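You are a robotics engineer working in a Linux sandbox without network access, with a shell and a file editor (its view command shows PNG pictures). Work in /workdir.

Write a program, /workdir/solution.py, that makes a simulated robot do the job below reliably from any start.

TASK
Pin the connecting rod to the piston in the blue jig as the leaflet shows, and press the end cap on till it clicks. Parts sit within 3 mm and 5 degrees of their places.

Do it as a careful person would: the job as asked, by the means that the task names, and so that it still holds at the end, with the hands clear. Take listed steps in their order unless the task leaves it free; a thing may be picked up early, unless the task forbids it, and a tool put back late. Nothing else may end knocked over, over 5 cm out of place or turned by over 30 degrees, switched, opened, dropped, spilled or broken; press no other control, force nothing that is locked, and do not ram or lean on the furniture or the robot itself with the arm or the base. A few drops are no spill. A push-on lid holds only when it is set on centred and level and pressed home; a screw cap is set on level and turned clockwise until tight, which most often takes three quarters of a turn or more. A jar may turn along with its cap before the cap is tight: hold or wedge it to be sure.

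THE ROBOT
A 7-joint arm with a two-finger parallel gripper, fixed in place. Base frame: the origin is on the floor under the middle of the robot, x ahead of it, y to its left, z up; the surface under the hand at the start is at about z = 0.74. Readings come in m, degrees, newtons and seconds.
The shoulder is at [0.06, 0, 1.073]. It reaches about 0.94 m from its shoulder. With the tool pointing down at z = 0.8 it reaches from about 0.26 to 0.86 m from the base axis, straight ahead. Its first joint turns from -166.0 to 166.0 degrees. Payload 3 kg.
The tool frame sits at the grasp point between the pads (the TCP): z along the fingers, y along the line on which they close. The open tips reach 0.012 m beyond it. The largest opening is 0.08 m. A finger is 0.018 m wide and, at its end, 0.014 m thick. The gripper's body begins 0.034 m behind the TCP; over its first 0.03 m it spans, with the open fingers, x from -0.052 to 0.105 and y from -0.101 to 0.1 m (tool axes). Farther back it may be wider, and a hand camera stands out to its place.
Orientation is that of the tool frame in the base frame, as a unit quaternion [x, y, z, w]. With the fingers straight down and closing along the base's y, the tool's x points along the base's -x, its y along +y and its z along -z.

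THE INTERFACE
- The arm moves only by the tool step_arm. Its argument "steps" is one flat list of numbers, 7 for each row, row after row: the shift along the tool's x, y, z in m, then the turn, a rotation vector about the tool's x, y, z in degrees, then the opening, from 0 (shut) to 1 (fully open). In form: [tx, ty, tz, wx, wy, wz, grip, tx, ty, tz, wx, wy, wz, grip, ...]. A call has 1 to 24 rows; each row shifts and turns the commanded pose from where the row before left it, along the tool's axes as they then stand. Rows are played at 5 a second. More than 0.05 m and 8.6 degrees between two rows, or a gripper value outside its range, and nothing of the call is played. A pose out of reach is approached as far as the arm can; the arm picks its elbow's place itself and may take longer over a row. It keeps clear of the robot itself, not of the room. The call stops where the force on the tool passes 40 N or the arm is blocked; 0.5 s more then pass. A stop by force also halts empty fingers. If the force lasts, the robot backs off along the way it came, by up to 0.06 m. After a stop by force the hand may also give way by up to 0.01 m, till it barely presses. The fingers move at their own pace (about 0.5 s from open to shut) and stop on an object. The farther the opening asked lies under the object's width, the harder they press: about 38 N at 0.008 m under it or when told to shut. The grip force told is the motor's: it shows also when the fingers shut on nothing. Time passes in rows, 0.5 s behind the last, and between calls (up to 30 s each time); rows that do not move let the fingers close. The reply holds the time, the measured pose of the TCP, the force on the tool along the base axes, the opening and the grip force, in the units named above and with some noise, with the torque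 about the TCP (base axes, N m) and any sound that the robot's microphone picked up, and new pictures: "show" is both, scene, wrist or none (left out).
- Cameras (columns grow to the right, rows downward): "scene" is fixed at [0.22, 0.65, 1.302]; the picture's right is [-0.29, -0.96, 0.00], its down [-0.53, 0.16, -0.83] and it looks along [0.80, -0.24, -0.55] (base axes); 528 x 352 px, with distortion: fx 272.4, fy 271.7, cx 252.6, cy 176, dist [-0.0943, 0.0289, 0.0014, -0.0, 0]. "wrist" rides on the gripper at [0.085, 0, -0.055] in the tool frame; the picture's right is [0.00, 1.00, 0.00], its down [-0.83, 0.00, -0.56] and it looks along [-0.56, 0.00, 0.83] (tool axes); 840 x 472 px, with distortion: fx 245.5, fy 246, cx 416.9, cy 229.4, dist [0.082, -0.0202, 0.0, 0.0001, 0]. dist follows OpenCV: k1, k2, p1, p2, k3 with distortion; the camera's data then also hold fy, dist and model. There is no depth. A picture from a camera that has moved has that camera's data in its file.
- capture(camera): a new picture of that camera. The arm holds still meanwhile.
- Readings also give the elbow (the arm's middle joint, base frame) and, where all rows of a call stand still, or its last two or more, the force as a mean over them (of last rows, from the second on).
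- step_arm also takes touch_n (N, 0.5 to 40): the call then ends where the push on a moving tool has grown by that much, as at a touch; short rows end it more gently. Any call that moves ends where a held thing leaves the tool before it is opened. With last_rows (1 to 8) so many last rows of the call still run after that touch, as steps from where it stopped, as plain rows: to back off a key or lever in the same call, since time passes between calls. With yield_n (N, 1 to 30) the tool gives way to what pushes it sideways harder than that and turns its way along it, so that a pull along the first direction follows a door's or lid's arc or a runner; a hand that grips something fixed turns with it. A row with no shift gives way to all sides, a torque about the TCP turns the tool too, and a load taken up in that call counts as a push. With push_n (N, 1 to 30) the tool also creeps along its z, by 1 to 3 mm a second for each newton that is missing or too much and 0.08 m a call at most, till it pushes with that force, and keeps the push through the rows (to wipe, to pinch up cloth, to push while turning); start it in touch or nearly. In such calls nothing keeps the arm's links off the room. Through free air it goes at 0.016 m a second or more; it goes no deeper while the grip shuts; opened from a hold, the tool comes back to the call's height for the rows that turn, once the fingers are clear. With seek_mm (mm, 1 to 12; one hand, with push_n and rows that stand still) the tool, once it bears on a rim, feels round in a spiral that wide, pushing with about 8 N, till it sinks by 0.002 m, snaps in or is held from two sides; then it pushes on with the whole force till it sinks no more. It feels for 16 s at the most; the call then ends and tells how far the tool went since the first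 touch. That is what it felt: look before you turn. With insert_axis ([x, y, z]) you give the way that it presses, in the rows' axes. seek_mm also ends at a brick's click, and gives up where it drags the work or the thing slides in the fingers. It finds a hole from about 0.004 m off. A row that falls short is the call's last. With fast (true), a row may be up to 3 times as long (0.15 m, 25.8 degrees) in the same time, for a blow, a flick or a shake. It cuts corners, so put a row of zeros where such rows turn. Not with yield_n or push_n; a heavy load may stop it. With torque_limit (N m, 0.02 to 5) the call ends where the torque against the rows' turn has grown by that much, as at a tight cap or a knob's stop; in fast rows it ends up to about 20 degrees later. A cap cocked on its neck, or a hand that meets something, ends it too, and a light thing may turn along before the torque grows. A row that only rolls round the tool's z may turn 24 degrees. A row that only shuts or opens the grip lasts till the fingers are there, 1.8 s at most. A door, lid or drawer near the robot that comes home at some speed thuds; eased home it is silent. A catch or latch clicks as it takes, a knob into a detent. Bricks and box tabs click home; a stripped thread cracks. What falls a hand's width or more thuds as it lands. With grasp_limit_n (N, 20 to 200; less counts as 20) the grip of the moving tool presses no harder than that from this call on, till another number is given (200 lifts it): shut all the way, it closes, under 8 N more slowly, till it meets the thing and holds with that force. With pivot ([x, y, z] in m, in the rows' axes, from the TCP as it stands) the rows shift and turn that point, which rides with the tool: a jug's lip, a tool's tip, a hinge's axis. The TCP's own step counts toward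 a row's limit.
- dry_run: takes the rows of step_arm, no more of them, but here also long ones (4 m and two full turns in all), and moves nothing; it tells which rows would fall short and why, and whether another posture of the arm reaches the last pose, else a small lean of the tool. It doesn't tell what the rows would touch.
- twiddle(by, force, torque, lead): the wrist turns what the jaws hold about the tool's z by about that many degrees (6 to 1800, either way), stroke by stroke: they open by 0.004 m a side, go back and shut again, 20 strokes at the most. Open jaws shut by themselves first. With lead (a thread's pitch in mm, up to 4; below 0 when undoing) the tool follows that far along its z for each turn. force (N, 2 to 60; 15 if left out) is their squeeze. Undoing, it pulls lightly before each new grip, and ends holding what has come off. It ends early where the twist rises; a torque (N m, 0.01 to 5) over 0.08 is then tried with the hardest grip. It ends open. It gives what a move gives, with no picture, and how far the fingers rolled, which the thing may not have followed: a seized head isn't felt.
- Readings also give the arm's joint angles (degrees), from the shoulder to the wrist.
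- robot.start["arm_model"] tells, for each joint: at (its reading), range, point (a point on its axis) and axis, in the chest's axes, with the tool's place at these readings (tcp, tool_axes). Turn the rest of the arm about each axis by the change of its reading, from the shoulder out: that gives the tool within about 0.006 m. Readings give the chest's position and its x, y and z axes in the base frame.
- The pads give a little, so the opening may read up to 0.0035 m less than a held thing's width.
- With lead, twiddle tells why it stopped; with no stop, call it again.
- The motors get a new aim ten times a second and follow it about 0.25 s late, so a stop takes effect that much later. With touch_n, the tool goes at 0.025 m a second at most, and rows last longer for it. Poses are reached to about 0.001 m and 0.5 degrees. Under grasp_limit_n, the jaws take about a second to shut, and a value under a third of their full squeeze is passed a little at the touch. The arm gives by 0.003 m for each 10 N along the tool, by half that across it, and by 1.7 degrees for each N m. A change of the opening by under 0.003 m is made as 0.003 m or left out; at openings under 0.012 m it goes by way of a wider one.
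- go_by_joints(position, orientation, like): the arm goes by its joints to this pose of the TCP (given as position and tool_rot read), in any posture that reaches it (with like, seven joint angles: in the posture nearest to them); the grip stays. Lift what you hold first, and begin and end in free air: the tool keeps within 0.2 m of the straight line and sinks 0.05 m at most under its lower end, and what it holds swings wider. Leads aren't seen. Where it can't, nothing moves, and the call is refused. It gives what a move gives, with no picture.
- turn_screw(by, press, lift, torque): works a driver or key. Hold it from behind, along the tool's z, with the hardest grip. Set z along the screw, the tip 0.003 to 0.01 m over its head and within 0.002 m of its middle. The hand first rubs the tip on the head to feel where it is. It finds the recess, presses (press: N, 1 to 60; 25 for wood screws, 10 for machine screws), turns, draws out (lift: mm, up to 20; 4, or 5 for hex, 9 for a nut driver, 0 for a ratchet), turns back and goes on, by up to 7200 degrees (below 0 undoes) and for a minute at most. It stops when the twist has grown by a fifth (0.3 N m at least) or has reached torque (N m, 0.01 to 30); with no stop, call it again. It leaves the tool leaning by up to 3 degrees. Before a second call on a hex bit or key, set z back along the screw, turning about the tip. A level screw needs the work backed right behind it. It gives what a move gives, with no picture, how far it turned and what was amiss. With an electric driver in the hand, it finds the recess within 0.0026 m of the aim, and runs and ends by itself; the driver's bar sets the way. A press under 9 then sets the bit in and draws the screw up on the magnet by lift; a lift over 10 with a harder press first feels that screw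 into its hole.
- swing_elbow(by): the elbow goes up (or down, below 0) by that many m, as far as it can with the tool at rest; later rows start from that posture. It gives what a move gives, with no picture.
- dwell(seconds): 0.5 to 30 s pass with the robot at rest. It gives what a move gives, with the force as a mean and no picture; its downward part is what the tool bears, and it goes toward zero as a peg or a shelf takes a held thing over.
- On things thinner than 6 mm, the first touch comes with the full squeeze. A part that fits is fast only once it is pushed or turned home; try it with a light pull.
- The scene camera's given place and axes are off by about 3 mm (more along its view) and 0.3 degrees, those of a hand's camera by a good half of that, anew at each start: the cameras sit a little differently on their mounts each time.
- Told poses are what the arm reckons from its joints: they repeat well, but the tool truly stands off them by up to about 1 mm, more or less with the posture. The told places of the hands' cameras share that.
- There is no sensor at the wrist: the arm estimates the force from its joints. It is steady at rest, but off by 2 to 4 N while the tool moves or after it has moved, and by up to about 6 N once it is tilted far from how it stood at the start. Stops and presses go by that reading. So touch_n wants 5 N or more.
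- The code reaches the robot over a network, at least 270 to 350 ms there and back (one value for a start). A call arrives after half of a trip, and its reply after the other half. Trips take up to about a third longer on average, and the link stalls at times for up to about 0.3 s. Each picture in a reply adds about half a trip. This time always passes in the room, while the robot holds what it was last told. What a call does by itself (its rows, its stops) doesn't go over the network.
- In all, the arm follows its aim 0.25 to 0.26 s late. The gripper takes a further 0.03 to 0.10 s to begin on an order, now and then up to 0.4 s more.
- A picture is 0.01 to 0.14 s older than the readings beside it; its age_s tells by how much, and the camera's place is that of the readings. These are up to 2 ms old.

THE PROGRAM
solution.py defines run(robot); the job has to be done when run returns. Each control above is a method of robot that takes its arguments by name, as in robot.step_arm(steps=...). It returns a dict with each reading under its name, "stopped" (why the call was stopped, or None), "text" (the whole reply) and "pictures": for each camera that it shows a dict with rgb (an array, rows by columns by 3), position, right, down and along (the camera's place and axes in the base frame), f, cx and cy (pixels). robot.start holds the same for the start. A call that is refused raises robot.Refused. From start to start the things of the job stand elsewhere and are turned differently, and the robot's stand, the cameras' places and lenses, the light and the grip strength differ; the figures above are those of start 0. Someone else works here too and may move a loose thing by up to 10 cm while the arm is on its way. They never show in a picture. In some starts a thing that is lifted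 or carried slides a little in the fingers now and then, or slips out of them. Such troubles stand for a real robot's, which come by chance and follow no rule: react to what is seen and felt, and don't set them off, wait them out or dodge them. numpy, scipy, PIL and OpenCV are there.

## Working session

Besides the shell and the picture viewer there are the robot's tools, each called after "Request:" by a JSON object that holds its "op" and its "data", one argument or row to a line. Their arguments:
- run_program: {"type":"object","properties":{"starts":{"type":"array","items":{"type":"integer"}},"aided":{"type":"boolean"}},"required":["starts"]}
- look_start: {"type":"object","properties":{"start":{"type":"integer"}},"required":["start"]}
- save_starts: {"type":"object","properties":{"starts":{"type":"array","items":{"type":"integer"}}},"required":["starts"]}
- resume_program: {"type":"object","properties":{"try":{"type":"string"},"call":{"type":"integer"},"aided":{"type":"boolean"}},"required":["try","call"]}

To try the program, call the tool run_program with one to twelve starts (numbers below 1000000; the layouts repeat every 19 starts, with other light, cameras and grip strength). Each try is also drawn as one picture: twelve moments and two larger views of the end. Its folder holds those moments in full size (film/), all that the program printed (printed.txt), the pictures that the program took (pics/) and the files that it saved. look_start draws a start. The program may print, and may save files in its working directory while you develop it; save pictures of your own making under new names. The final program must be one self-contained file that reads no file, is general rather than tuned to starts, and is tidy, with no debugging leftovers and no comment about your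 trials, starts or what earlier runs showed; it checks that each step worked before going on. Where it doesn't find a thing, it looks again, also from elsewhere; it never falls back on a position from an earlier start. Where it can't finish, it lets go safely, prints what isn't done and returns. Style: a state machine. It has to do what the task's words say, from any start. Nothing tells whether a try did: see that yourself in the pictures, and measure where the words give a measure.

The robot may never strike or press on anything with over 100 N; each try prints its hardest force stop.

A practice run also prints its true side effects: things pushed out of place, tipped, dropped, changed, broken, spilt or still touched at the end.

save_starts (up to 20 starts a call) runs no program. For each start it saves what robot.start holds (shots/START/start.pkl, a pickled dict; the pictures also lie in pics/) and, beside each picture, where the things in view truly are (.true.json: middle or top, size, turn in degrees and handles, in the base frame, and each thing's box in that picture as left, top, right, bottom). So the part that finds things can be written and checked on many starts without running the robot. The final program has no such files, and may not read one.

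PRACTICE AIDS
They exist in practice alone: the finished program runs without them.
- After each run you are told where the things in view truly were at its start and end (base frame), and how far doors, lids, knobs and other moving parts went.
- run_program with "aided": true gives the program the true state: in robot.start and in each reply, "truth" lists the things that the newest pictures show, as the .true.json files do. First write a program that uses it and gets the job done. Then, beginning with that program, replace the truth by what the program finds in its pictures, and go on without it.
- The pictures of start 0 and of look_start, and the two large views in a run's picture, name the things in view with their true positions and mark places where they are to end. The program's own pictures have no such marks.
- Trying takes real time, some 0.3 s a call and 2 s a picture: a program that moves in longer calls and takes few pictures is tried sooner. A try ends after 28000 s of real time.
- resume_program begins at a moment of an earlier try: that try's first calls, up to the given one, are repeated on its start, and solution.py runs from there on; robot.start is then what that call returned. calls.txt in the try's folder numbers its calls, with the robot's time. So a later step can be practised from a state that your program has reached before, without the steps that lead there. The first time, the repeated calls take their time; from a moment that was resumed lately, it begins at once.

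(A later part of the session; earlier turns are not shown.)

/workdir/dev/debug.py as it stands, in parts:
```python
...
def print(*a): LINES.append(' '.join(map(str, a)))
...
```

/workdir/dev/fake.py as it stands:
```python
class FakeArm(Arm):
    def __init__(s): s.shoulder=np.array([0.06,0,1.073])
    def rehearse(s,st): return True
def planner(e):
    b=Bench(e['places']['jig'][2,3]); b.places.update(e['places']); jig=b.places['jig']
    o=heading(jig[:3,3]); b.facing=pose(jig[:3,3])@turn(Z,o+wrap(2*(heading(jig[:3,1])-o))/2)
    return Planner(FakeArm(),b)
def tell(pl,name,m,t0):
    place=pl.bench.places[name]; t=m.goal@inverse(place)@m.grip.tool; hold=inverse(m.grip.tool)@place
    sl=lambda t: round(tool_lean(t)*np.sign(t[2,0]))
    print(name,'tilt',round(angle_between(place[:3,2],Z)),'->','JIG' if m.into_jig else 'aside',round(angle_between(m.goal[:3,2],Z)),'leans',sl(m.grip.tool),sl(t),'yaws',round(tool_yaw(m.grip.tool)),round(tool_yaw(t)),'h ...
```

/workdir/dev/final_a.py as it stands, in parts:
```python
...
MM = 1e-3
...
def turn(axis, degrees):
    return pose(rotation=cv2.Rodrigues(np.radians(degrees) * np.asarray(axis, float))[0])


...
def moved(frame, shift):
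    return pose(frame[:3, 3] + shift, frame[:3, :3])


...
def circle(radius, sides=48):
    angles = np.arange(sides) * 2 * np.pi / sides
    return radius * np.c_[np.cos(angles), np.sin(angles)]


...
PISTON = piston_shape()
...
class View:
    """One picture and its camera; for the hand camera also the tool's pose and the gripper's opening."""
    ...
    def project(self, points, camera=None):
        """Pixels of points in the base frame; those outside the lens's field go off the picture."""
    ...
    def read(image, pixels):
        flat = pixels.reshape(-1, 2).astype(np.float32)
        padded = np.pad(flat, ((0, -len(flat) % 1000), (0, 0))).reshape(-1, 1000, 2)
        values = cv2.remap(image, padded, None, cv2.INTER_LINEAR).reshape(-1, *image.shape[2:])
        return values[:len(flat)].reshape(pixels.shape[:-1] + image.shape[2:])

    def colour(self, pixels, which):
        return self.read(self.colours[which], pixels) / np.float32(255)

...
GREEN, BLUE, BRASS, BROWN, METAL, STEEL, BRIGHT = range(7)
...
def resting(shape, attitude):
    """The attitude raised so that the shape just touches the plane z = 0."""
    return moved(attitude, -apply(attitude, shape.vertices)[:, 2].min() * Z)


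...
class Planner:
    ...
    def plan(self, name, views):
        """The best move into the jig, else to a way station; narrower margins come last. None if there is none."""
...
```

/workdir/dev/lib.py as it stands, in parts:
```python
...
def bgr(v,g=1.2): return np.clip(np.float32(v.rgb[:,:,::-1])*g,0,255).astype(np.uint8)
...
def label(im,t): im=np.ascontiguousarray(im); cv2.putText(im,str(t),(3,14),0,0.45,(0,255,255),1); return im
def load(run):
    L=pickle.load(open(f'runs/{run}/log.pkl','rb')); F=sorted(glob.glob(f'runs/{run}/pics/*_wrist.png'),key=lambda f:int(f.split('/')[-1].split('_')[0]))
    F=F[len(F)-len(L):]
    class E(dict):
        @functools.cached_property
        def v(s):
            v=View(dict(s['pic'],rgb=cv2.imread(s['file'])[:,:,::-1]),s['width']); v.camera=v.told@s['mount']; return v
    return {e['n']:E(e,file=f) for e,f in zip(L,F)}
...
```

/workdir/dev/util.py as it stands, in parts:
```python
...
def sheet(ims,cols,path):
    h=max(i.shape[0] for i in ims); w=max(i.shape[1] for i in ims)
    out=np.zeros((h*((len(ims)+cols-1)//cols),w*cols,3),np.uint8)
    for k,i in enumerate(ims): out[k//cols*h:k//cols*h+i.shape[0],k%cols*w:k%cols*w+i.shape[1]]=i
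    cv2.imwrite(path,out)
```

View /workdir/pics/a.png

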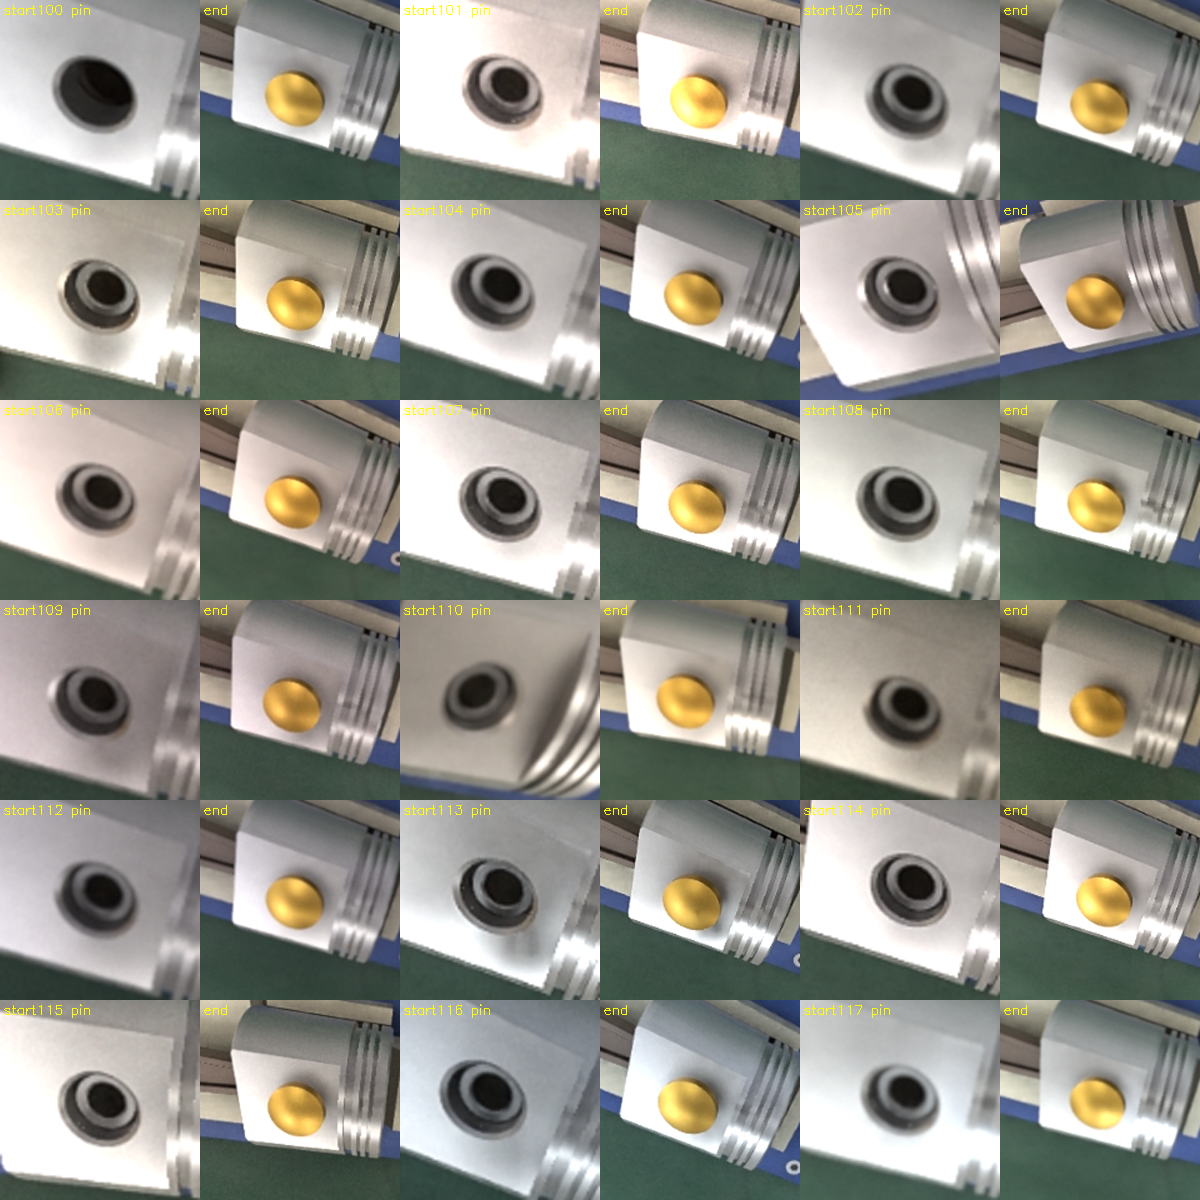

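```bash
cd /workdir && cat > dev/x.py <<'E'
exec(open('dev/lib.py').read())
import json
run='039_start100'; mouth=np.array([0.586,0.18,0.801]); ims=[]
F=sorted(glob.glob(f'runs/{run}/pics/*_wrist.png'),key=lambda f:int(f.split('/')[-1].split('_')[0]))
for f in F[-24:]:
    j=json.load(open(f[:-3]+'json')); v=View(dict(j,rgb=cv2.imread(f)[:,:,::-1]))
    br=v.colour(v.project(mouth+np.c_[circle(0.008,12),np.zeros(12)]),BRASS).mean()
    ims.append(label(cv2.resize(bgr(v,1.0)[40:400,190:650],(300,235)),f"{f.split('/')[-1][:3]} {((v.eye-mouth)/MM).round()} {br:.2f}"))
sheet(ims,4,'pics/a.png')
E
python dev/x.py
```

```text
(no output)
```

View /workdir/pics/a.png

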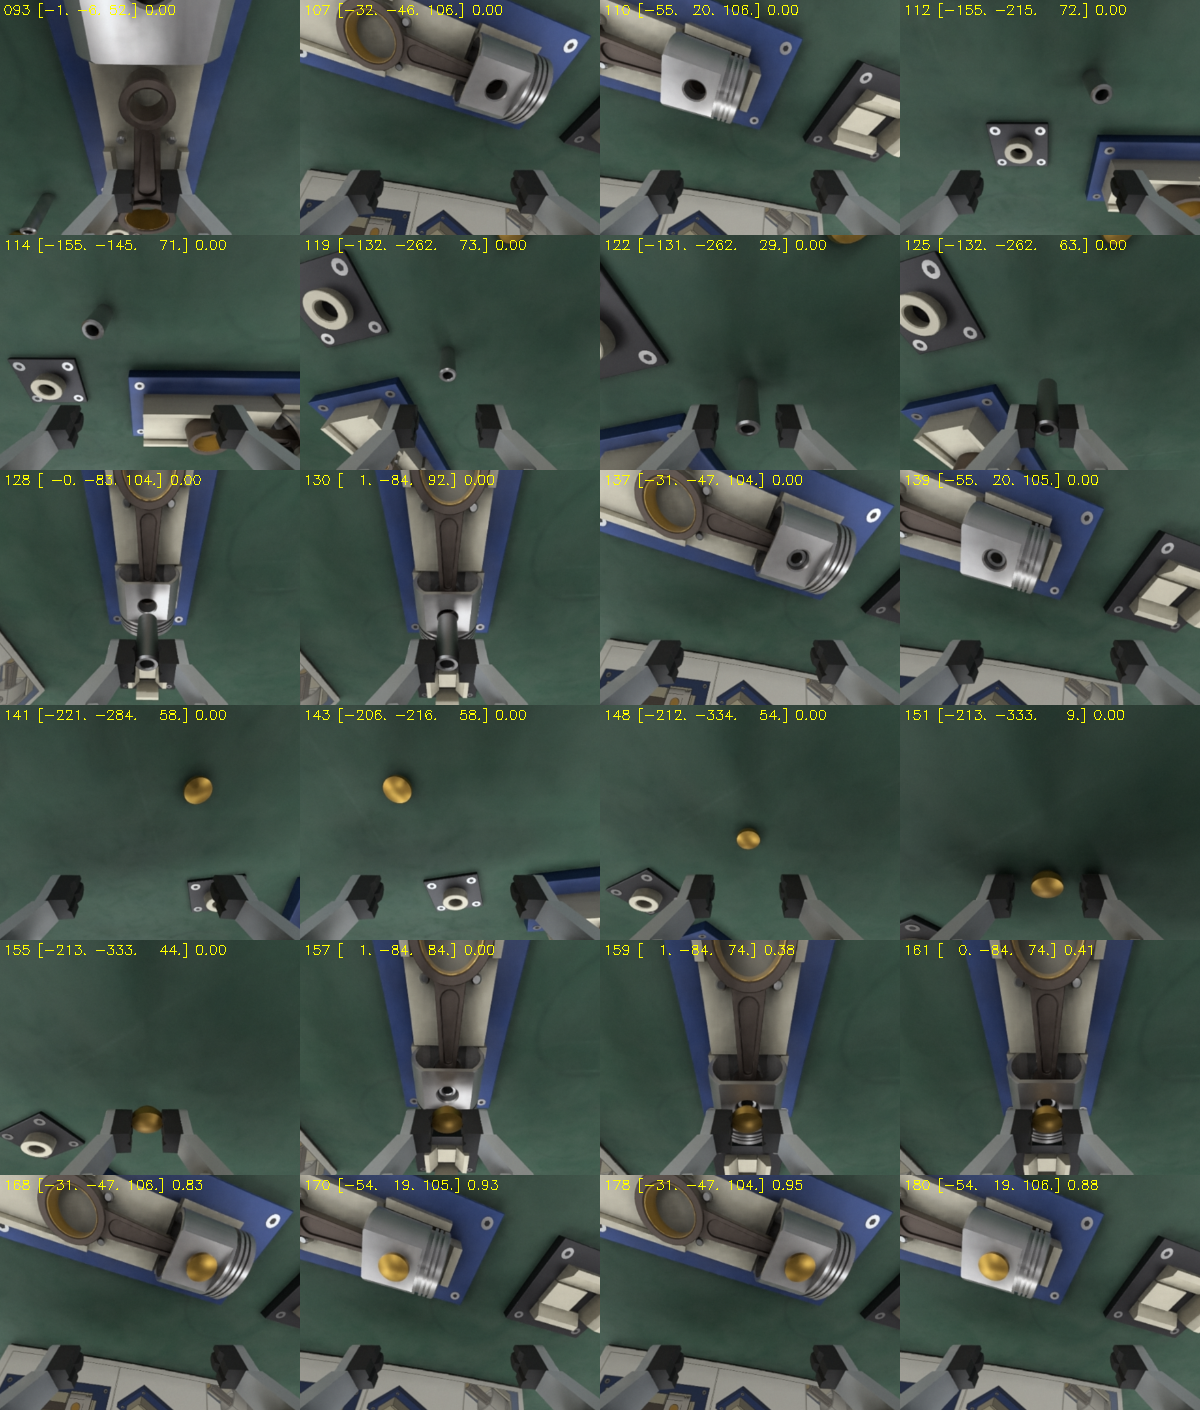

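Request:
{"op": "run_program", "data": {
  "starts": [118,20457,31888,47003,58219,69344]
}}

```text
start 118: the program ran to its end; ended at 389 s after 184 calls; force stops 0; side effects: none; picture: runs/042_start118/film.png
truly, at the start (base frame, m): piston middle [0.432, 0.192, 0.765], turned 61.0 degrees; connecting rod middle [0.436, 0.113, 0.748], turned -8.0 degrees; piston pin middle [0.681, 0.102, 0.758], turned -16.0 degrees; end cap middle [0.674, -0.165, 0.745], turned -61.0 degrees
truly, at the end (base frame, m): piston middle [0.585, 0.085, 0.78], turned -90.0 degrees; connecting rod middle [0.585, 0.032, 0.779], turned -90.0 degrees; end cap middle [0.585, 0.08, 0.803], turned -31.0 degrees; leaflet middle [0.921, 0.023, 0.873], turned -93.0 degrees
lay_rod: a move was cut short (stopped in row 3: the held thing left the tool; the commanded pose is now the measured one)
Done: the rod is pinned to the piston and the end cap is home.

start 20457: the program ran to its end; ended at 324 s after 163 calls; force stops 0; side effects: none; picture: runs/042_start20457/film.png
truly, at the start (base frame, m): piston middle [0.484, 0.171, 0.765], turned 144.0 degrees; connecting rod middle [0.715, 0.204, 0.748], turned -37.0 degrees; piston pin middle [0.485, -0.057, 0.758], turned -61.0 degrees; end cap middle [0.787, -0.083, 0.745], turned 90.0 degrees
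truly, at the end (base frame, m): piston middle [0.586, 0.185, 0.78], turned -90.0 degrees; connecting rod middle [0.585, 0.132, 0.779], turned -90.0 degrees; end cap middle [0.586, 0.18, 0.802], turned 117.0 degrees; leaflet middle [0.894, 0.193, 0.873], turned -92.0 degrees
Done: the rod is pinned to the piston and the end cap is home.

start 31888: the program ran to its end; ended at 314 s after 157 calls; force stops 0; side effects: none; picture: runs/042_start31888/film.png
truly, at the start (base frame, m): piston middle [0.709, 0.147, 0.765], turned 4.0 degrees; connecting rod middle [0.388, -0.091, 0.748], turned -172.0 degrees; piston pin middle [0.679, 0.074, 0.758], turned -14.0 degrees; end cap middle [0.722, 0.018, 0.745], turned 133.0 degrees
truly, at the end (base frame, m): piston middle [0.586, 0.135, 0.78], turned -90.0 degrees; connecting rod middle [0.585, 0.082, 0.779], turned -90.0 degrees; end cap middle [0.586, 0.13, 0.802], turned -137.0 degrees; leaflet middle [0.899, 0.124, 0.873], turned -98.0 degrees
Done: the rod is pinned to the piston and the end cap is home.

start 47003: the program ran to its end; ended at 416 s after 211 calls; force stops 0; side effects: none; picture: runs/042_start47003/film.png
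truly, at the start (base frame, m): piston middle [0.487, 0.211, 0.765], turned -136.0 degrees; connecting rod middle [0.711, 0.193, 0.748], turned -151.0 degrees; piston pin middle [0.638, -0.055, 0.758], turned 59.0 degrees; end cap middle [0.68, 0.048, 0.745], turned 21.0 degrees
truly, at the end (base frame, m): piston middle [0.586, 0.184, 0.78], turned -90.0 degrees; connecting rod middle [0.585, 0.132, 0.779], turned -90.0 degrees; end cap middle [0.586, 0.179, 0.802], turned 95.0 degrees; leaflet middle [0.904, 0.199, 0.873], turned -93.0 degrees
lift: a move was cut short (stopped in row 5: the held thing left the tool; the commanded pose is now the measured one)
Done: the rod is pinned to the piston and the end cap is home.

start 58219: the program ran to its end; ended at 340 s after 161 calls; force stops 0; side effects: none; picture: runs/042_start58219/film.png
truly, at the start (base frame, m): piston middle [0.781, 0.231, 0.765], turned 43.0 degrees; connecting rod middle [0.735, -0.081, 0.748], turned 35.0 degrees; piston pin middle [0.507, 0.232, 0.758], turned -16.0 degrees; end cap middle [0.52, -0.054, 0.745], turned -79.0 degrees
truly, at the end (base frame, m): piston middle [0.635, 0.185, 0.78], turned -90.0 degrees; connecting rod middle [0.635, 0.132, 0.779], turned -90.0 degrees; end cap middle [0.635, 0.18, 0.803], turned -49.0 degrees; leaflet middle [0.947, 0.119, 0.873], turned -94.0 degrees
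Done: the rod is pinned to the piston and the end cap is home.

start 69344: the program ran to its end; ended at 314 s after 152 calls; force stops 0; side effects: none; picture: runs/042_start69344/film.png
truly, at the start (base frame, m): piston middle [0.484, 0.171, 0.765], turned 144.0 degrees; connecting rod middle [0.715, 0.204, 0.748], turned -37.0 degrees; piston pin middle [0.485, -0.057, 0.758], turned -61.0 degrees; end cap middle [0.787, -0.083, 0.745], turned 90.0 degrees
truly, at the end (base frame, m): piston middle [0.586, 0.185, 0.78], turned -90.0 degrees; connecting rod middle [0.585, 0.132, 0.779], turned -90.0 degrees; end cap middle [0.586, 0.18, 0.802], turned 121.0 degrees; leaflet middle [0.894, 0.193, 0.873], turned -92.0 degrees
Done: the rod is pinned to the piston and the end cap is home.
```

Request:
{"op": "run_program", "data": {
  "starts": [170001,281502,392603,403704,514805,625906]
}}

```text
start 170001: the program ran to its end; ended at 378 s after 189 calls; force stops 0; side effects: none; picture: runs/043_start170001/film.png
truly, at the start (base frame, m): piston middle [0.781, 0.096, 0.765], turned 49.0 degrees; connecting rod middle [0.854, -0.042, 0.748], turned -42.0 degrees; piston pin middle [0.768, 0.205, 0.758], turned -89.0 degrees; end cap middle [0.755, 0.129, 0.745], turned 155.0 degrees
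truly, at the end (base frame, m): piston middle [0.685, 0.185, 0.78], turned -90.0 degrees; connecting rod middle [0.685, 0.132, 0.779], turned -90.0 degrees; end cap middle [0.685, 0.18, 0.802], turned -121.0 degrees; leaflet middle [1.031, 0.128, 0.873], turned -91.0 degrees
lift: a move was cut short (stopped in row 5: the held thing left the tool; the commanded pose is now the measured one)
Done: the rod is pinned to the piston and the end cap is home.

start 281502: the program ran to its end; ended at 953 s after 509 calls; force stops 0; side effects: none; picture: runs/043_start281502/film.png
truly, at the start (base frame, m): piston middle [0.712, 0.178, 0.765], turned 36.0 degrees; connecting rod middle [0.686, 0.006, 0.748], turned 100.0 degrees; piston pin middle [0.485, 0.083, 0.758], turned 137.0 degrees; end cap middle [0.498, 0.195, 0.745], turned -30.0 degrees
truly, at the end (base frame, m): piston middle [0.585, 0.185, 0.78], turned -91.0 degrees; connecting rod middle [0.585, 0.132, 0.779], turned -90.0 degrees; end cap middle [0.585, 0.18, 0.803], turned -91.0 degrees; leaflet middle [0.86, 0.179, 0.873], turned -91.0 degrees
lay_piston: the piston met something or slipped out
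recover: a move was cut short (stopped in row 1: the held thing left the tool; the commanded pose is now the measured one)
insert_pin: the pin does not go in
set_aside: a move was cut short (stopped in row 12: the held thing left the tool; the commanded pose is now the measured one)
insert_pin: a move was cut short (stopped in row 10: the held thing left the tool; the commanded pose is now the measured one)
insert_pin: the pin does not go in
set_aside: a move was cut short (stopped in row 13: the held thing left the tool; the commanded pose is now the measured one)
insert_pin: the pin does not go in
insert_pin: the pin does not go in
insert_pin: the pin does not go in
insert_pin: the pin does not go in
Done: the rod is pinned to the piston and the end cap is home.

start 392603: the program ran to its end; ended at 2101 s after 1053 calls; force stops 1, the hardest at 40 N; side effects: none; picture: runs/043_start392603/film.png
truly, at the start (base frame, m): piston middle [0.709, 0.147, 0.765], turned 4.0 degrees; connecting rod middle [0.388, -0.091, 0.748], turned -172.0 degrees; piston pin middle [0.679, 0.074, 0.758], turned -14.0 degrees; end cap middle [0.722, 0.018, 0.745], turned 133.0 degrees
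truly, at the end (base frame, m): piston middle [0.411, 0.256, 0.766], turned -46.0 degrees; piston pin middle [0.679, 0.074, 0.758], turned -14.0 degrees
lay_piston: a move was cut short (stopped in row 13: the held thing left the tool; the commanded pose is now the measured one)
lift: a move was cut short (stopped in row 5: the held thing left the tool; the commanded pose is now the measured one)
set_aside: a move was cut short (stopped in row 10: the held thing left the tool; the commanded pose is now the measured one)
Not done: the piston laid in the jig, the rod slid into the piston, the pin dropped through both, the end cap pressed home.

start 403704: the program ran to its end; ended at 320 s after 154 calls; force stops 0; side effects: none; picture: runs/043_start403704/film.png
truly, at the start (base frame, m): piston middle [0.772, 0.266, 0.765], turned 24.0 degrees; connecting rod middle [0.704, 0.047, 0.748], turned -30.0 degrees; piston pin middle [0.46, -0.038, 0.758], turned 27.0 degrees; end cap middle [0.452, 0.189, 0.745], turned -35.0 degrees
truly, at the end (base frame, m): piston middle [0.586, 0.235, 0.78], turned -90.0 degrees; connecting rod middle [0.585, 0.182, 0.779], turned -90.0 degrees; end cap middle [0.586, 0.231, 0.803], turned -50.0 degrees; leaflet middle [0.933, 0.203, 0.873], turned -91.0 degrees
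Done: the rod is pinned to the piston and the end cap is home.

start 514805: the program ran to its end; ended at 504 s after 250 calls; force stops 0; side effects: none; picture: runs/043_start514805/film.png
truly, at the start (base frame, m): piston middle [0.784, 0.013, 0.765], turned -116.0 degrees; connecting rod middle [0.721, 0.332, 0.748], turned 179.0 degrees; piston pin middle [0.725, 0.266, 0.758], turned -45.0 degrees; end cap middle [0.574, 0.256, 0.745], turned 92.0 degrees
truly, at the end (base frame, m): piston middle [0.636, 0.235, 0.78], turned -90.0 degrees; connecting rod middle [0.635, 0.182, 0.779], turned -90.0 degrees; end cap middle [0.636, 0.23, 0.802], turned 3.0 degrees; leaflet middle [0.905, 0.285, 0.873], turned -90.0 degrees
Done: the rod is pinned to the piston and the end cap is home.

start 625906: the program ran to its end; ended at 668 s after 330 calls; force stops 0; side effects: none; picture: runs/043_start625906/film.png
truly, at the start (base frame, m): piston middle [0.781, 0.096, 0.765], turned 49.0 degrees; connecting rod middle [0.854, -0.042, 0.748], turned -42.0 degrees; piston pin middle [0.768, 0.205, 0.758], turned -89.0 degrees; end cap middle [0.755, 0.129, 0.745], turned 155.0 degrees
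truly, at the end (base frame, m): piston middle [0.685, 0.185, 0.78], turned -90.0 degrees; connecting rod middle [0.685, 0.131, 0.779], turned -90.0 degrees; end cap middle [0.685, 0.18, 0.803], turned -115.0 degrees; leaflet middle [1.031, 0.128, 0.873], turned -92.0 degrees
lay_rod: a move was cut short (stopped in row 5: the held thing left the tool; the commanded pose is now the measured one)
lay_rod: a move was cut short (stopped in row 4: the held thing left the tool; the commanded pose is now the measured one)
insert_pin: the pin does not go in
set_aside: a move was cut short (stopped in row 9: the held thing left the tool; the commanded pose is now the measured one)
insert_pin: a move was cut short (stopped in row 6: the held thing left the tool; the commanded pose is now the measured one)
Done: the rod is pinned to the piston and the end cap is home.
```

View /workdir/runs/043_start392603/film.png

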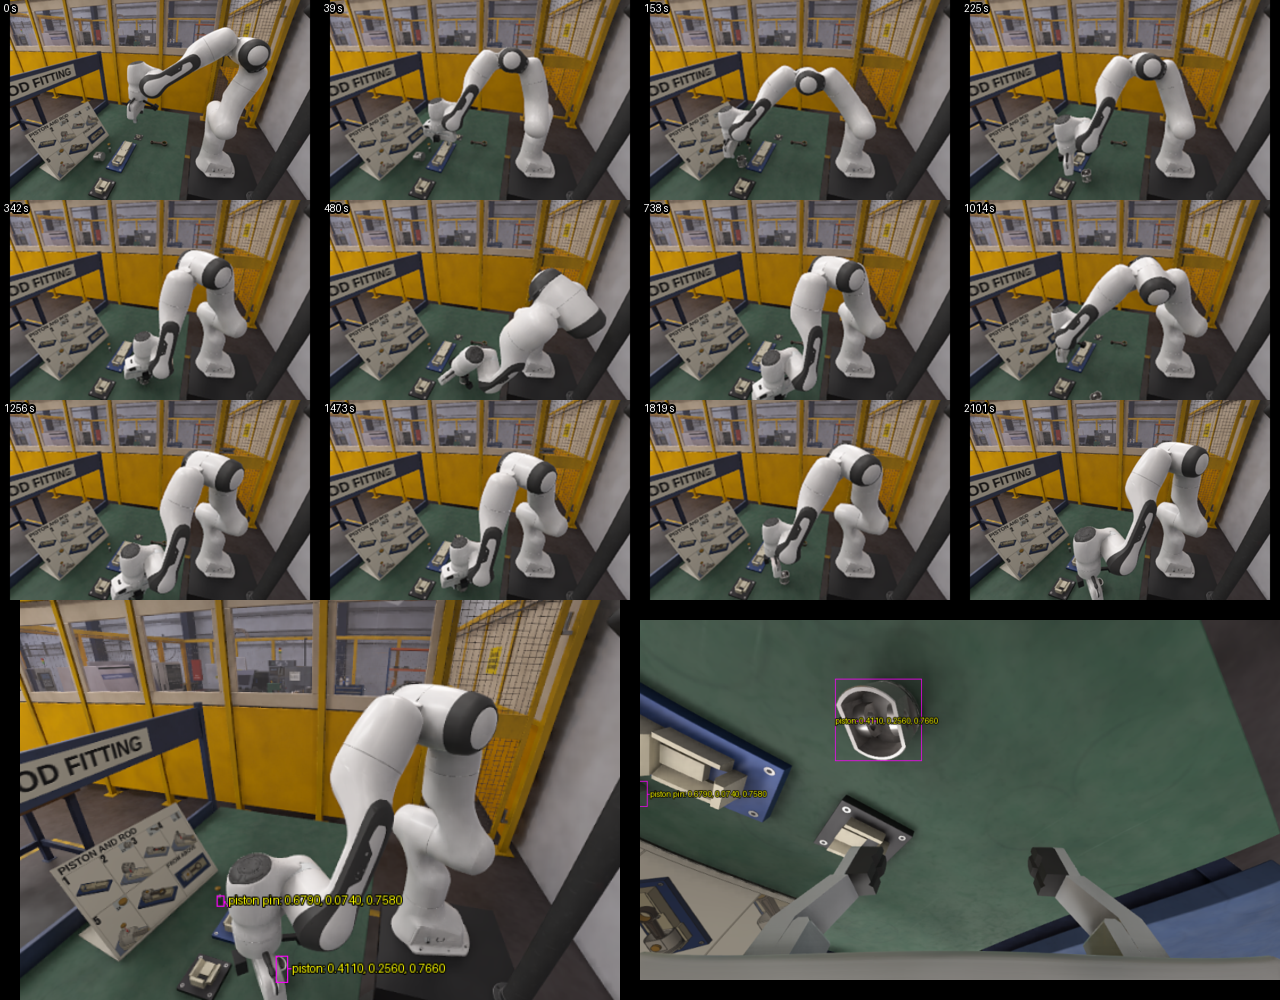

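```bash
cd /workdir && ls runs/043_start392603/pics | grep -c wrist.png; awk '{printf "%s:%s:%s ", $1,$2,substr($4,1,4)} NR==260{exit}' runs/043_start392603/calls.txt
```

```text
341
1:4.0:step 2:4.3:capt 3:7.3:step 4:7.7:capt 5:9.9:step 6:10.2:capt 7:12.4:step 8:12.7:capt 9:15.2:step 10:15.6:capt 11:18.0:step 12:18.3:capt 13:20.9:step 14:21.2:capt 15:26.5:step 16:26.8:capt 17:31.1:step 18:31.4:capt 19:34.1:step 20:34.4:capt 21:38.8:step 22:39.1:capt 23:72.5:step 24:72.9:capt 25:74.7:step 26:75.0:capt 27:84.5:step 28:84.9:capt 29:85.6:dry_ 30:90.6:step 31:92.0:step 32:92.3:capt 33:95.5:step 34:96.9:step 35:97.3:capt 36:99.1:step 37:101.0:step 38:101.3:capt 39:105.8:step 40:107.5:step 41:109.3:step 42:111.1:step 43:115.2:step 44:115.5:capt 45:117.1:step 46:117.5:capt 47:119.3:step 48:119.7:capt 49:121.3:step 50:121.7:capt 51:153.2:step 52:153.6:capt 53:155.4:step 54:155.7:capt 55:172.4:step 56:172.7:capt 57:174.3:dry_ 58:175.9:step 59:177.5:step 60:177.9:capt 61:180.9:step 62:182.1:step 63:182.4:capt 64:184.3:step 65:186.1:step 66:186.4:capt 67:191.8:step 68:192.1:capt 69:193.7:step 70:197.0:step 71:198.6:step 72:200.6:step 73:202.3:step 74:206.4:step 75:206.7:capt 76:208.3:step 77:208.6:capt 78:210.9:step 79:211.2:capt 80:212.9:step 81:213.2:capt 82:224.6:step 83:224.9:capt 84:226.6:step 85:226.8:capt 86:258.6:step 87:259.0:capt 88:260.6:step 89:260.9:capt 90:270.4:step 91:270.7:capt 92:274.6:step 93:274.9:capt 94:276.0:dry_ 95:280.0:step 96:281.4:step 97:281.7:capt 98:284.7:step 99:285.9:step 100:286.3:capt 101:288.6:step 102:290.5:step 103:290.8:capt 104:293.1:step 105:293.4:capt 106:295.1:step 107:298.4:step 108:300.0:step 109:302.1:step 110:303.7:step 111:307.7:step 112:308.0:capt 113:309.6:step 114:309.9:capt 115:312.2:step 116:312.5:capt 117:314.1:step 118:314.5:capt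 119:324.4:step 120:324.7:capt 121:326.0:dry_ 122:331.9:step 123:333.9:step 124:335.3:step 125:335.6:capt 126:338.7:step 127:339.9:step 128:340.2:capt 129:342.1:step 130:343.9:step 131:344.2:capt 132:345.9:step 133:346.2:capt 134:347.8:step 135:351.1:step 136:352.7:step 137:354.8:step 138:356.4:step 139:360.5:step 140:360.8:capt 141:362.4:step 142:362.7:capt 143:365.0:step 144:365.3:capt 145:366.9:step 146:367.2:capt 147:375.2:step 148:375.5:capt 149:376.9:dry_ 150:382.9:step 151:387.1:step 152:388.5:step 153:389.0:capt 154:392.1:step 155:393.3:step 156:393.6:capt 157:395.5:step 158:397.3:step 159:397.6:capt 160:399.2:step 161:399.6:capt 162:401.2:step 163:404.3:step 164:405.9:step 165:408.0:step 166:409.6:step 167:413.7:step 168:414.0:capt 169:415.6:step 170:415.9:capt 171:418.2:step 172:418.5:capt 173:420.2:step 174:420.5:capt 175:429.3:step 176:429.6:capt 177:431.0:dry_ 178:437.0:step 179:439.0:step 180:440.4:step 181:440.7:capt 182:443.8:step 183:445.2:step 184:445.6:capt 185:447.4:step 186:449.3:step 187:449.6:capt 188:451.2:step 189:451.5:capt 190:453.1:step 191:456.4:step 192:458.0:step 193:460.0:step 194:461.6:step 195:465.7:step 196:466.0:capt 197:467.7:step 198:468.1:capt 199:470.3:step 200:470.6:capt 201:472.4:step 202:472.8:capt 203:480.3:step 204:480.6:capt 205:482.0:dry_ 206:487.9:step 207:489.9:step 208:491.3:step 209:491.7:capt 210:494.7:step 211:495.9:step 212:496.2:capt 213:498.1:step 214:499.9:step 215:500.2:capt 216:502.2:step 217:502.5:capt 218:504.2:step 219:507.4:step 220:509.1:step 221:511.1:step 222:512.7:step 223:517.0:step 224:517.3:capt 225:518.9:step 226:519.3:capt 227:522.6:step 228:525.4:go_b 229:527.8:step 230:528.2:capt 231:529.8:step 232:530.1:capt 233:538.7:step 234:539.0:capt 235:540.4:dry_ 236:546.3:step 237:550.9:step 238:552.3:step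 239:552.7:capt 240:555.7:step 241:556.9:step 242:557.2:capt 243:559.1:step 244:560.9:step 245:561.2:capt 246:563.7:step 247:564.0:capt 248:567.5:step 249:568.9:step 250:570.1:step 251:571.3:step 252:572.8:step 253:574.8:step 254:576.4:step 255:581.7:step 256:582.0:capt 257:583.6:step 258:584.0:capt 259:586.3:step 260:586.6:capt 
```

```bash
cd /workdir && cat > dev/standing.py <<'E'
exec(open('dev/lib.py').read()); exec(open('dev/fake.py').read())
L=load('031_start63'); ns=[n for n in L if L[n]['state']=='survey:piston']; e=L[min(n for n in L if L[n]['state']=='locate:piston')]
views=[L[n].v for n in ns[:10]]
for v in views: v.camera=v.told@e['mount']
pl=planner(e)
for xy in ((0.411,0.256),(0.43,0.10),(0.72,0.25)):
  for pitch in (90,-90):
    for yaw in range(0,360,45):
        pl.bench.places['piston']=P=moved(turn(Z,yaw)@resting(PISTON,turn(Y,pitch)),np.r_[xy,pl.bench.height]); t0=time.time()
        m=pl.plan('piston',views)
        print(xy,'crown','down' if P[2,0]<0 else 'up',yaw,end=' ')
        if m: tell(pl,'piston',m,t0)
        else: print(None)
E
python dev/standing.py
```

```text
(0.411, 0.256) crown down 0 piston tilt 90 -> aside 5 leans -36 59 yaws -180 130 hold [-0.8  0.   1.8] open 76 t 0.8
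(0.411, 0.256) crown down 45 piston tilt 90 -> aside 5 leans -36 59 yaws -135 130 hold [-0.8 -0.   1.8] open 76 t 0.5
(0.411, 0.256) crown down 90 piston tilt 90 -> aside 90 leans 0 0 yaws 90 126 hold [ 0.  0. -2.] open 76 t 0.9
(0.411, 0.256) crown down 135 piston tilt 90 -> aside 90 leans 0 0 yaws 135 130 hold [ 0.  0. -2.] open 76 t 1.0
(0.411, 0.256) crown down 180 piston tilt 90 -> aside 90 leans 0 0 yaws -180 126 hold [ 0.  0. -2.] open 76 t 0.7
(0.411, 0.256) crown down 225 piston tilt 90 -> aside 90 leans 0 0 yaws 45 126 hold [ 0.  0. -2.] open 76 t 0.8
(0.411, 0.256) crown down 270 piston tilt 90 -> aside 5 leans -32 63 yaws 90 126 hold [-0.8  0.   1.6] open 76 t 0.3
(0.411, 0.256) crown down 315 piston tilt 90 -> aside 5 leans -36 59 yaws 135 130 hold [-0.8 -0.   1.8] open 76 t 0.5
(0.411, 0.256) crown up 0 piston tilt 90 -> aside 10 leans -20 60 yaws 0 126 hold [ 2.6  0.  10.1] open 76 t 0.3
(0.411, 0.256) crown up 45 piston tilt 90 -> aside 15 leans -12 63 yaws 45 126 hold [ 1.4 -0.   9.5] open 76 t 0.2
(0.411, 0.256) crown up 90 piston tilt 90 -> JIG 0 leans -28 62 yaws 90 90 hold [ 3.8  0.  10.2] open 76 t 0.2
(0.411, 0.256) crown up 135 piston tilt 90 -> JIG 0 leans -32 58 yaws 135 90 hold [ 4.5  0.  10.1] open 76 t 0.3
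(0.411, 0.256) crown up 180 piston tilt 90 -> JIG 0 leans -32 58 yaws -180 90 hold [ 4.5  0.  10.1] open 76 t 0.3
(0.411, 0.256) crown up 225 piston tilt 90 -> JIG 0 leans -32 58 yaws -135 90 hold [ 4.5  0.  10.1] open 76 t 0.3
(0.411, 0.256) crown up 270 piston tilt 90 -> aside 10 leans 48 -32 yaws 90 130 hold [-8.   0.  10.2] open 76 t 0.5
(0.411, 0.256) crown up 315 piston tilt 90 -> aside 10 leans 48 -32 yaws 135 126 hold [-8.   0.  10.2] open 76 t 0.5
(0.43, 0.1) crown down 0 piston tilt 90 -> aside 90 leans 0 0 yaws -180 121 hold [ 0.  0. -2.] open 76 t 1.1
(0.43, 0.1) crown down 45 piston tilt 90 -> aside 90 leans 0 0 yaws 45 121 hold [ 0.  0. -2.] open 76 t 0.9
(0.43, 0.1) crown down 90 piston tilt 90 -> aside 90 leans 0 0 yaws 90 121 hold [ 0.  0. -2.] open 76 t 1.0
(0.43, 0.1) crown down 135 piston tilt 90 -> aside 5 leans -32 63 yaws -45 116 hold [-0.8  0.   1.6] open 76 t 0.4
(0.43, 0.1) crown down 180 piston tilt 90 -> aside 90 leans 0 0 yaws -180 121 hold [ 0.  0. -2.] open 76 t 0.8
(0.43, 0.1) crown down 225 piston tilt 90 -> aside 90 leans 0 0 yaws 45 121 hold [ 0.  0. -2.] open 76 t 0.7
(0.43, 0.1) crown down 270 piston tilt 90 -> aside 5 leans -36 59 yaws 90 116 hold [-0.8  0.   1.8] open 76 t 0.5
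(0.43, 0.1) crown down 315 piston tilt 90 -> aside 5 leans -36 59 yaws 135 121 hold [-0.8  0.   1.8] open 76 t 0.5
(0.43, 0.1) crown up 0 piston tilt 90 -> aside 15 leans -12 63 yaws 0 116 hold [1.4 0.  9.5] open 76 t 0.2
(0.43, 0.1) crown up 45 piston tilt 90 -> aside 15 leans -12 63 yaws 45 116 hold [1.4 0.  9.5] open 76 t 0.2
(0.43, 0.1) crown up 90 piston tilt 90 -> JIG 0 leans -32 58 yaws 90 90 hold [ 4.5  0.  10.1] open 76 t 0.3
(0.43, 0.1) crown up 135 piston tilt 90 -> JIG 0 leans -32 58 yaws 135 90 hold [ 4.5  0.  10.1] open 76 t 0.3
(0.43, 0.1) crown up 180 piston tilt 90 -> JIG 0 leans -28 62 yaws -180 90 hold [ 3.8  0.  10.2] open 76 t 0.3
(0.43, 0.1) crown up 225 piston tilt 90 -> aside 10 leans 40 -40 yaws 45 121 hold [-6.9 -0.  11.2] open 76 t 0.4
(0.43, 0.1) crown up 270 piston tilt 90 -> aside 10 leans 48 -32 yaws 90 121 hold [-8.   0.  10.2] open 76 t 0.5
(0.43, 0.1) crown up 315 piston tilt 90 -> JIG 0 leans -28 62 yaws -45 90 hold [ 3.8  0.  10.2] open 76 t 0.4
(0.72, 0.25) crown down 0 piston tilt 90 -> aside 90 leans 0 0 yaws -180 126 hold [ 0.  0. -2.] open 76 t 0.7
(0.72, 0.25) crown down 45 piston tilt 90 -> aside 90 leans 0 0 yaws 45 126 hold [ 0.  0. -2.] open 76 t 0.7
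(0.72, 0.25) crown down 90 piston tilt 90 -> aside 90 leans 0 0 yaws 90 126 hold [ 0.  0. -2.] open 76 t 0.8
(0.72, 0.25) crown down 135 piston tilt 90 -> aside 5 leans -32 63 yaws -45 126 hold [ 0.2 -0.   3.3] open 76 t 0.5
(0.72, 0.25) crown down 180 piston tilt 90 -> aside 5 leans -32 63 yaws 0 126 hold [-0.8  0.   1.6] open 76 t 0.4
(0.72, 0.25) crown down 225 piston tilt 90 -> aside 5 leans -32 63 yaws 45 126 hold [-0.8  0.   1.6] open 76 t 0.3
(0.72, 0.25) crown down 270 piston tilt 90 -> aside 5 leans -32 63 yaws 90 126 hold [0.2 0.  3.3] open 76 t 0.5
(0.72, 0.25) crown down 315 piston tilt 90 -> aside 90 leans 0 0 yaws 135 130 hold [ 0.  0. -2.] open 76 t 0.8
(0.72, 0.25) crown up 0 piston tilt 90 -> JIG 0 leans -28 62 yaws 0 90 hold [ 3.8  0.  10.2] open 76 t 0.2
(0.72, 0.25) crown up 45 piston tilt 90 -> JIG 0 leans -28 62 yaws 45 90 hold [ 3.8 -0.  10.2] open 76 t 0.2
(0.72, 0.25) crown up 90 piston tilt 90 -> JIG 0 leans -28 62 yaws 90 90 hold [ 4.8  0.  12. ] open 76 t 0.4
(0.72, 0.25) crown up 135 piston tilt 90 -> aside 15 leans -16 59 yaws 135 130 hold [ 2.  -0.   9.9] open 76 t 0.4
(0.72, 0.25) crown up 180 piston tilt 90 -> aside 15 leans -12 63 yaws -180 130 hold [ 2.2  0.  13.4] open 76 t 0.3
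(0.72, 0.25) crown up 225 piston tilt 90 -> aside 15 leans -12 63 yaws -135 130 hold [ 1.4 -0.   9.5] open 76 t 0.3
(0.72, 0.25) crown up 270 piston tilt 90 -> aside 10 leans 40 -40 yaws 90 130 hold [-6.9  0.  11.2] open 76 t 0.3
(0.72, 0.25) crown up 315 piston tilt 90 -> JIG 0 leans -28 62 yaws -45 90 hold [ 3.8 -0.  10.2] open 76 t 0.4
```

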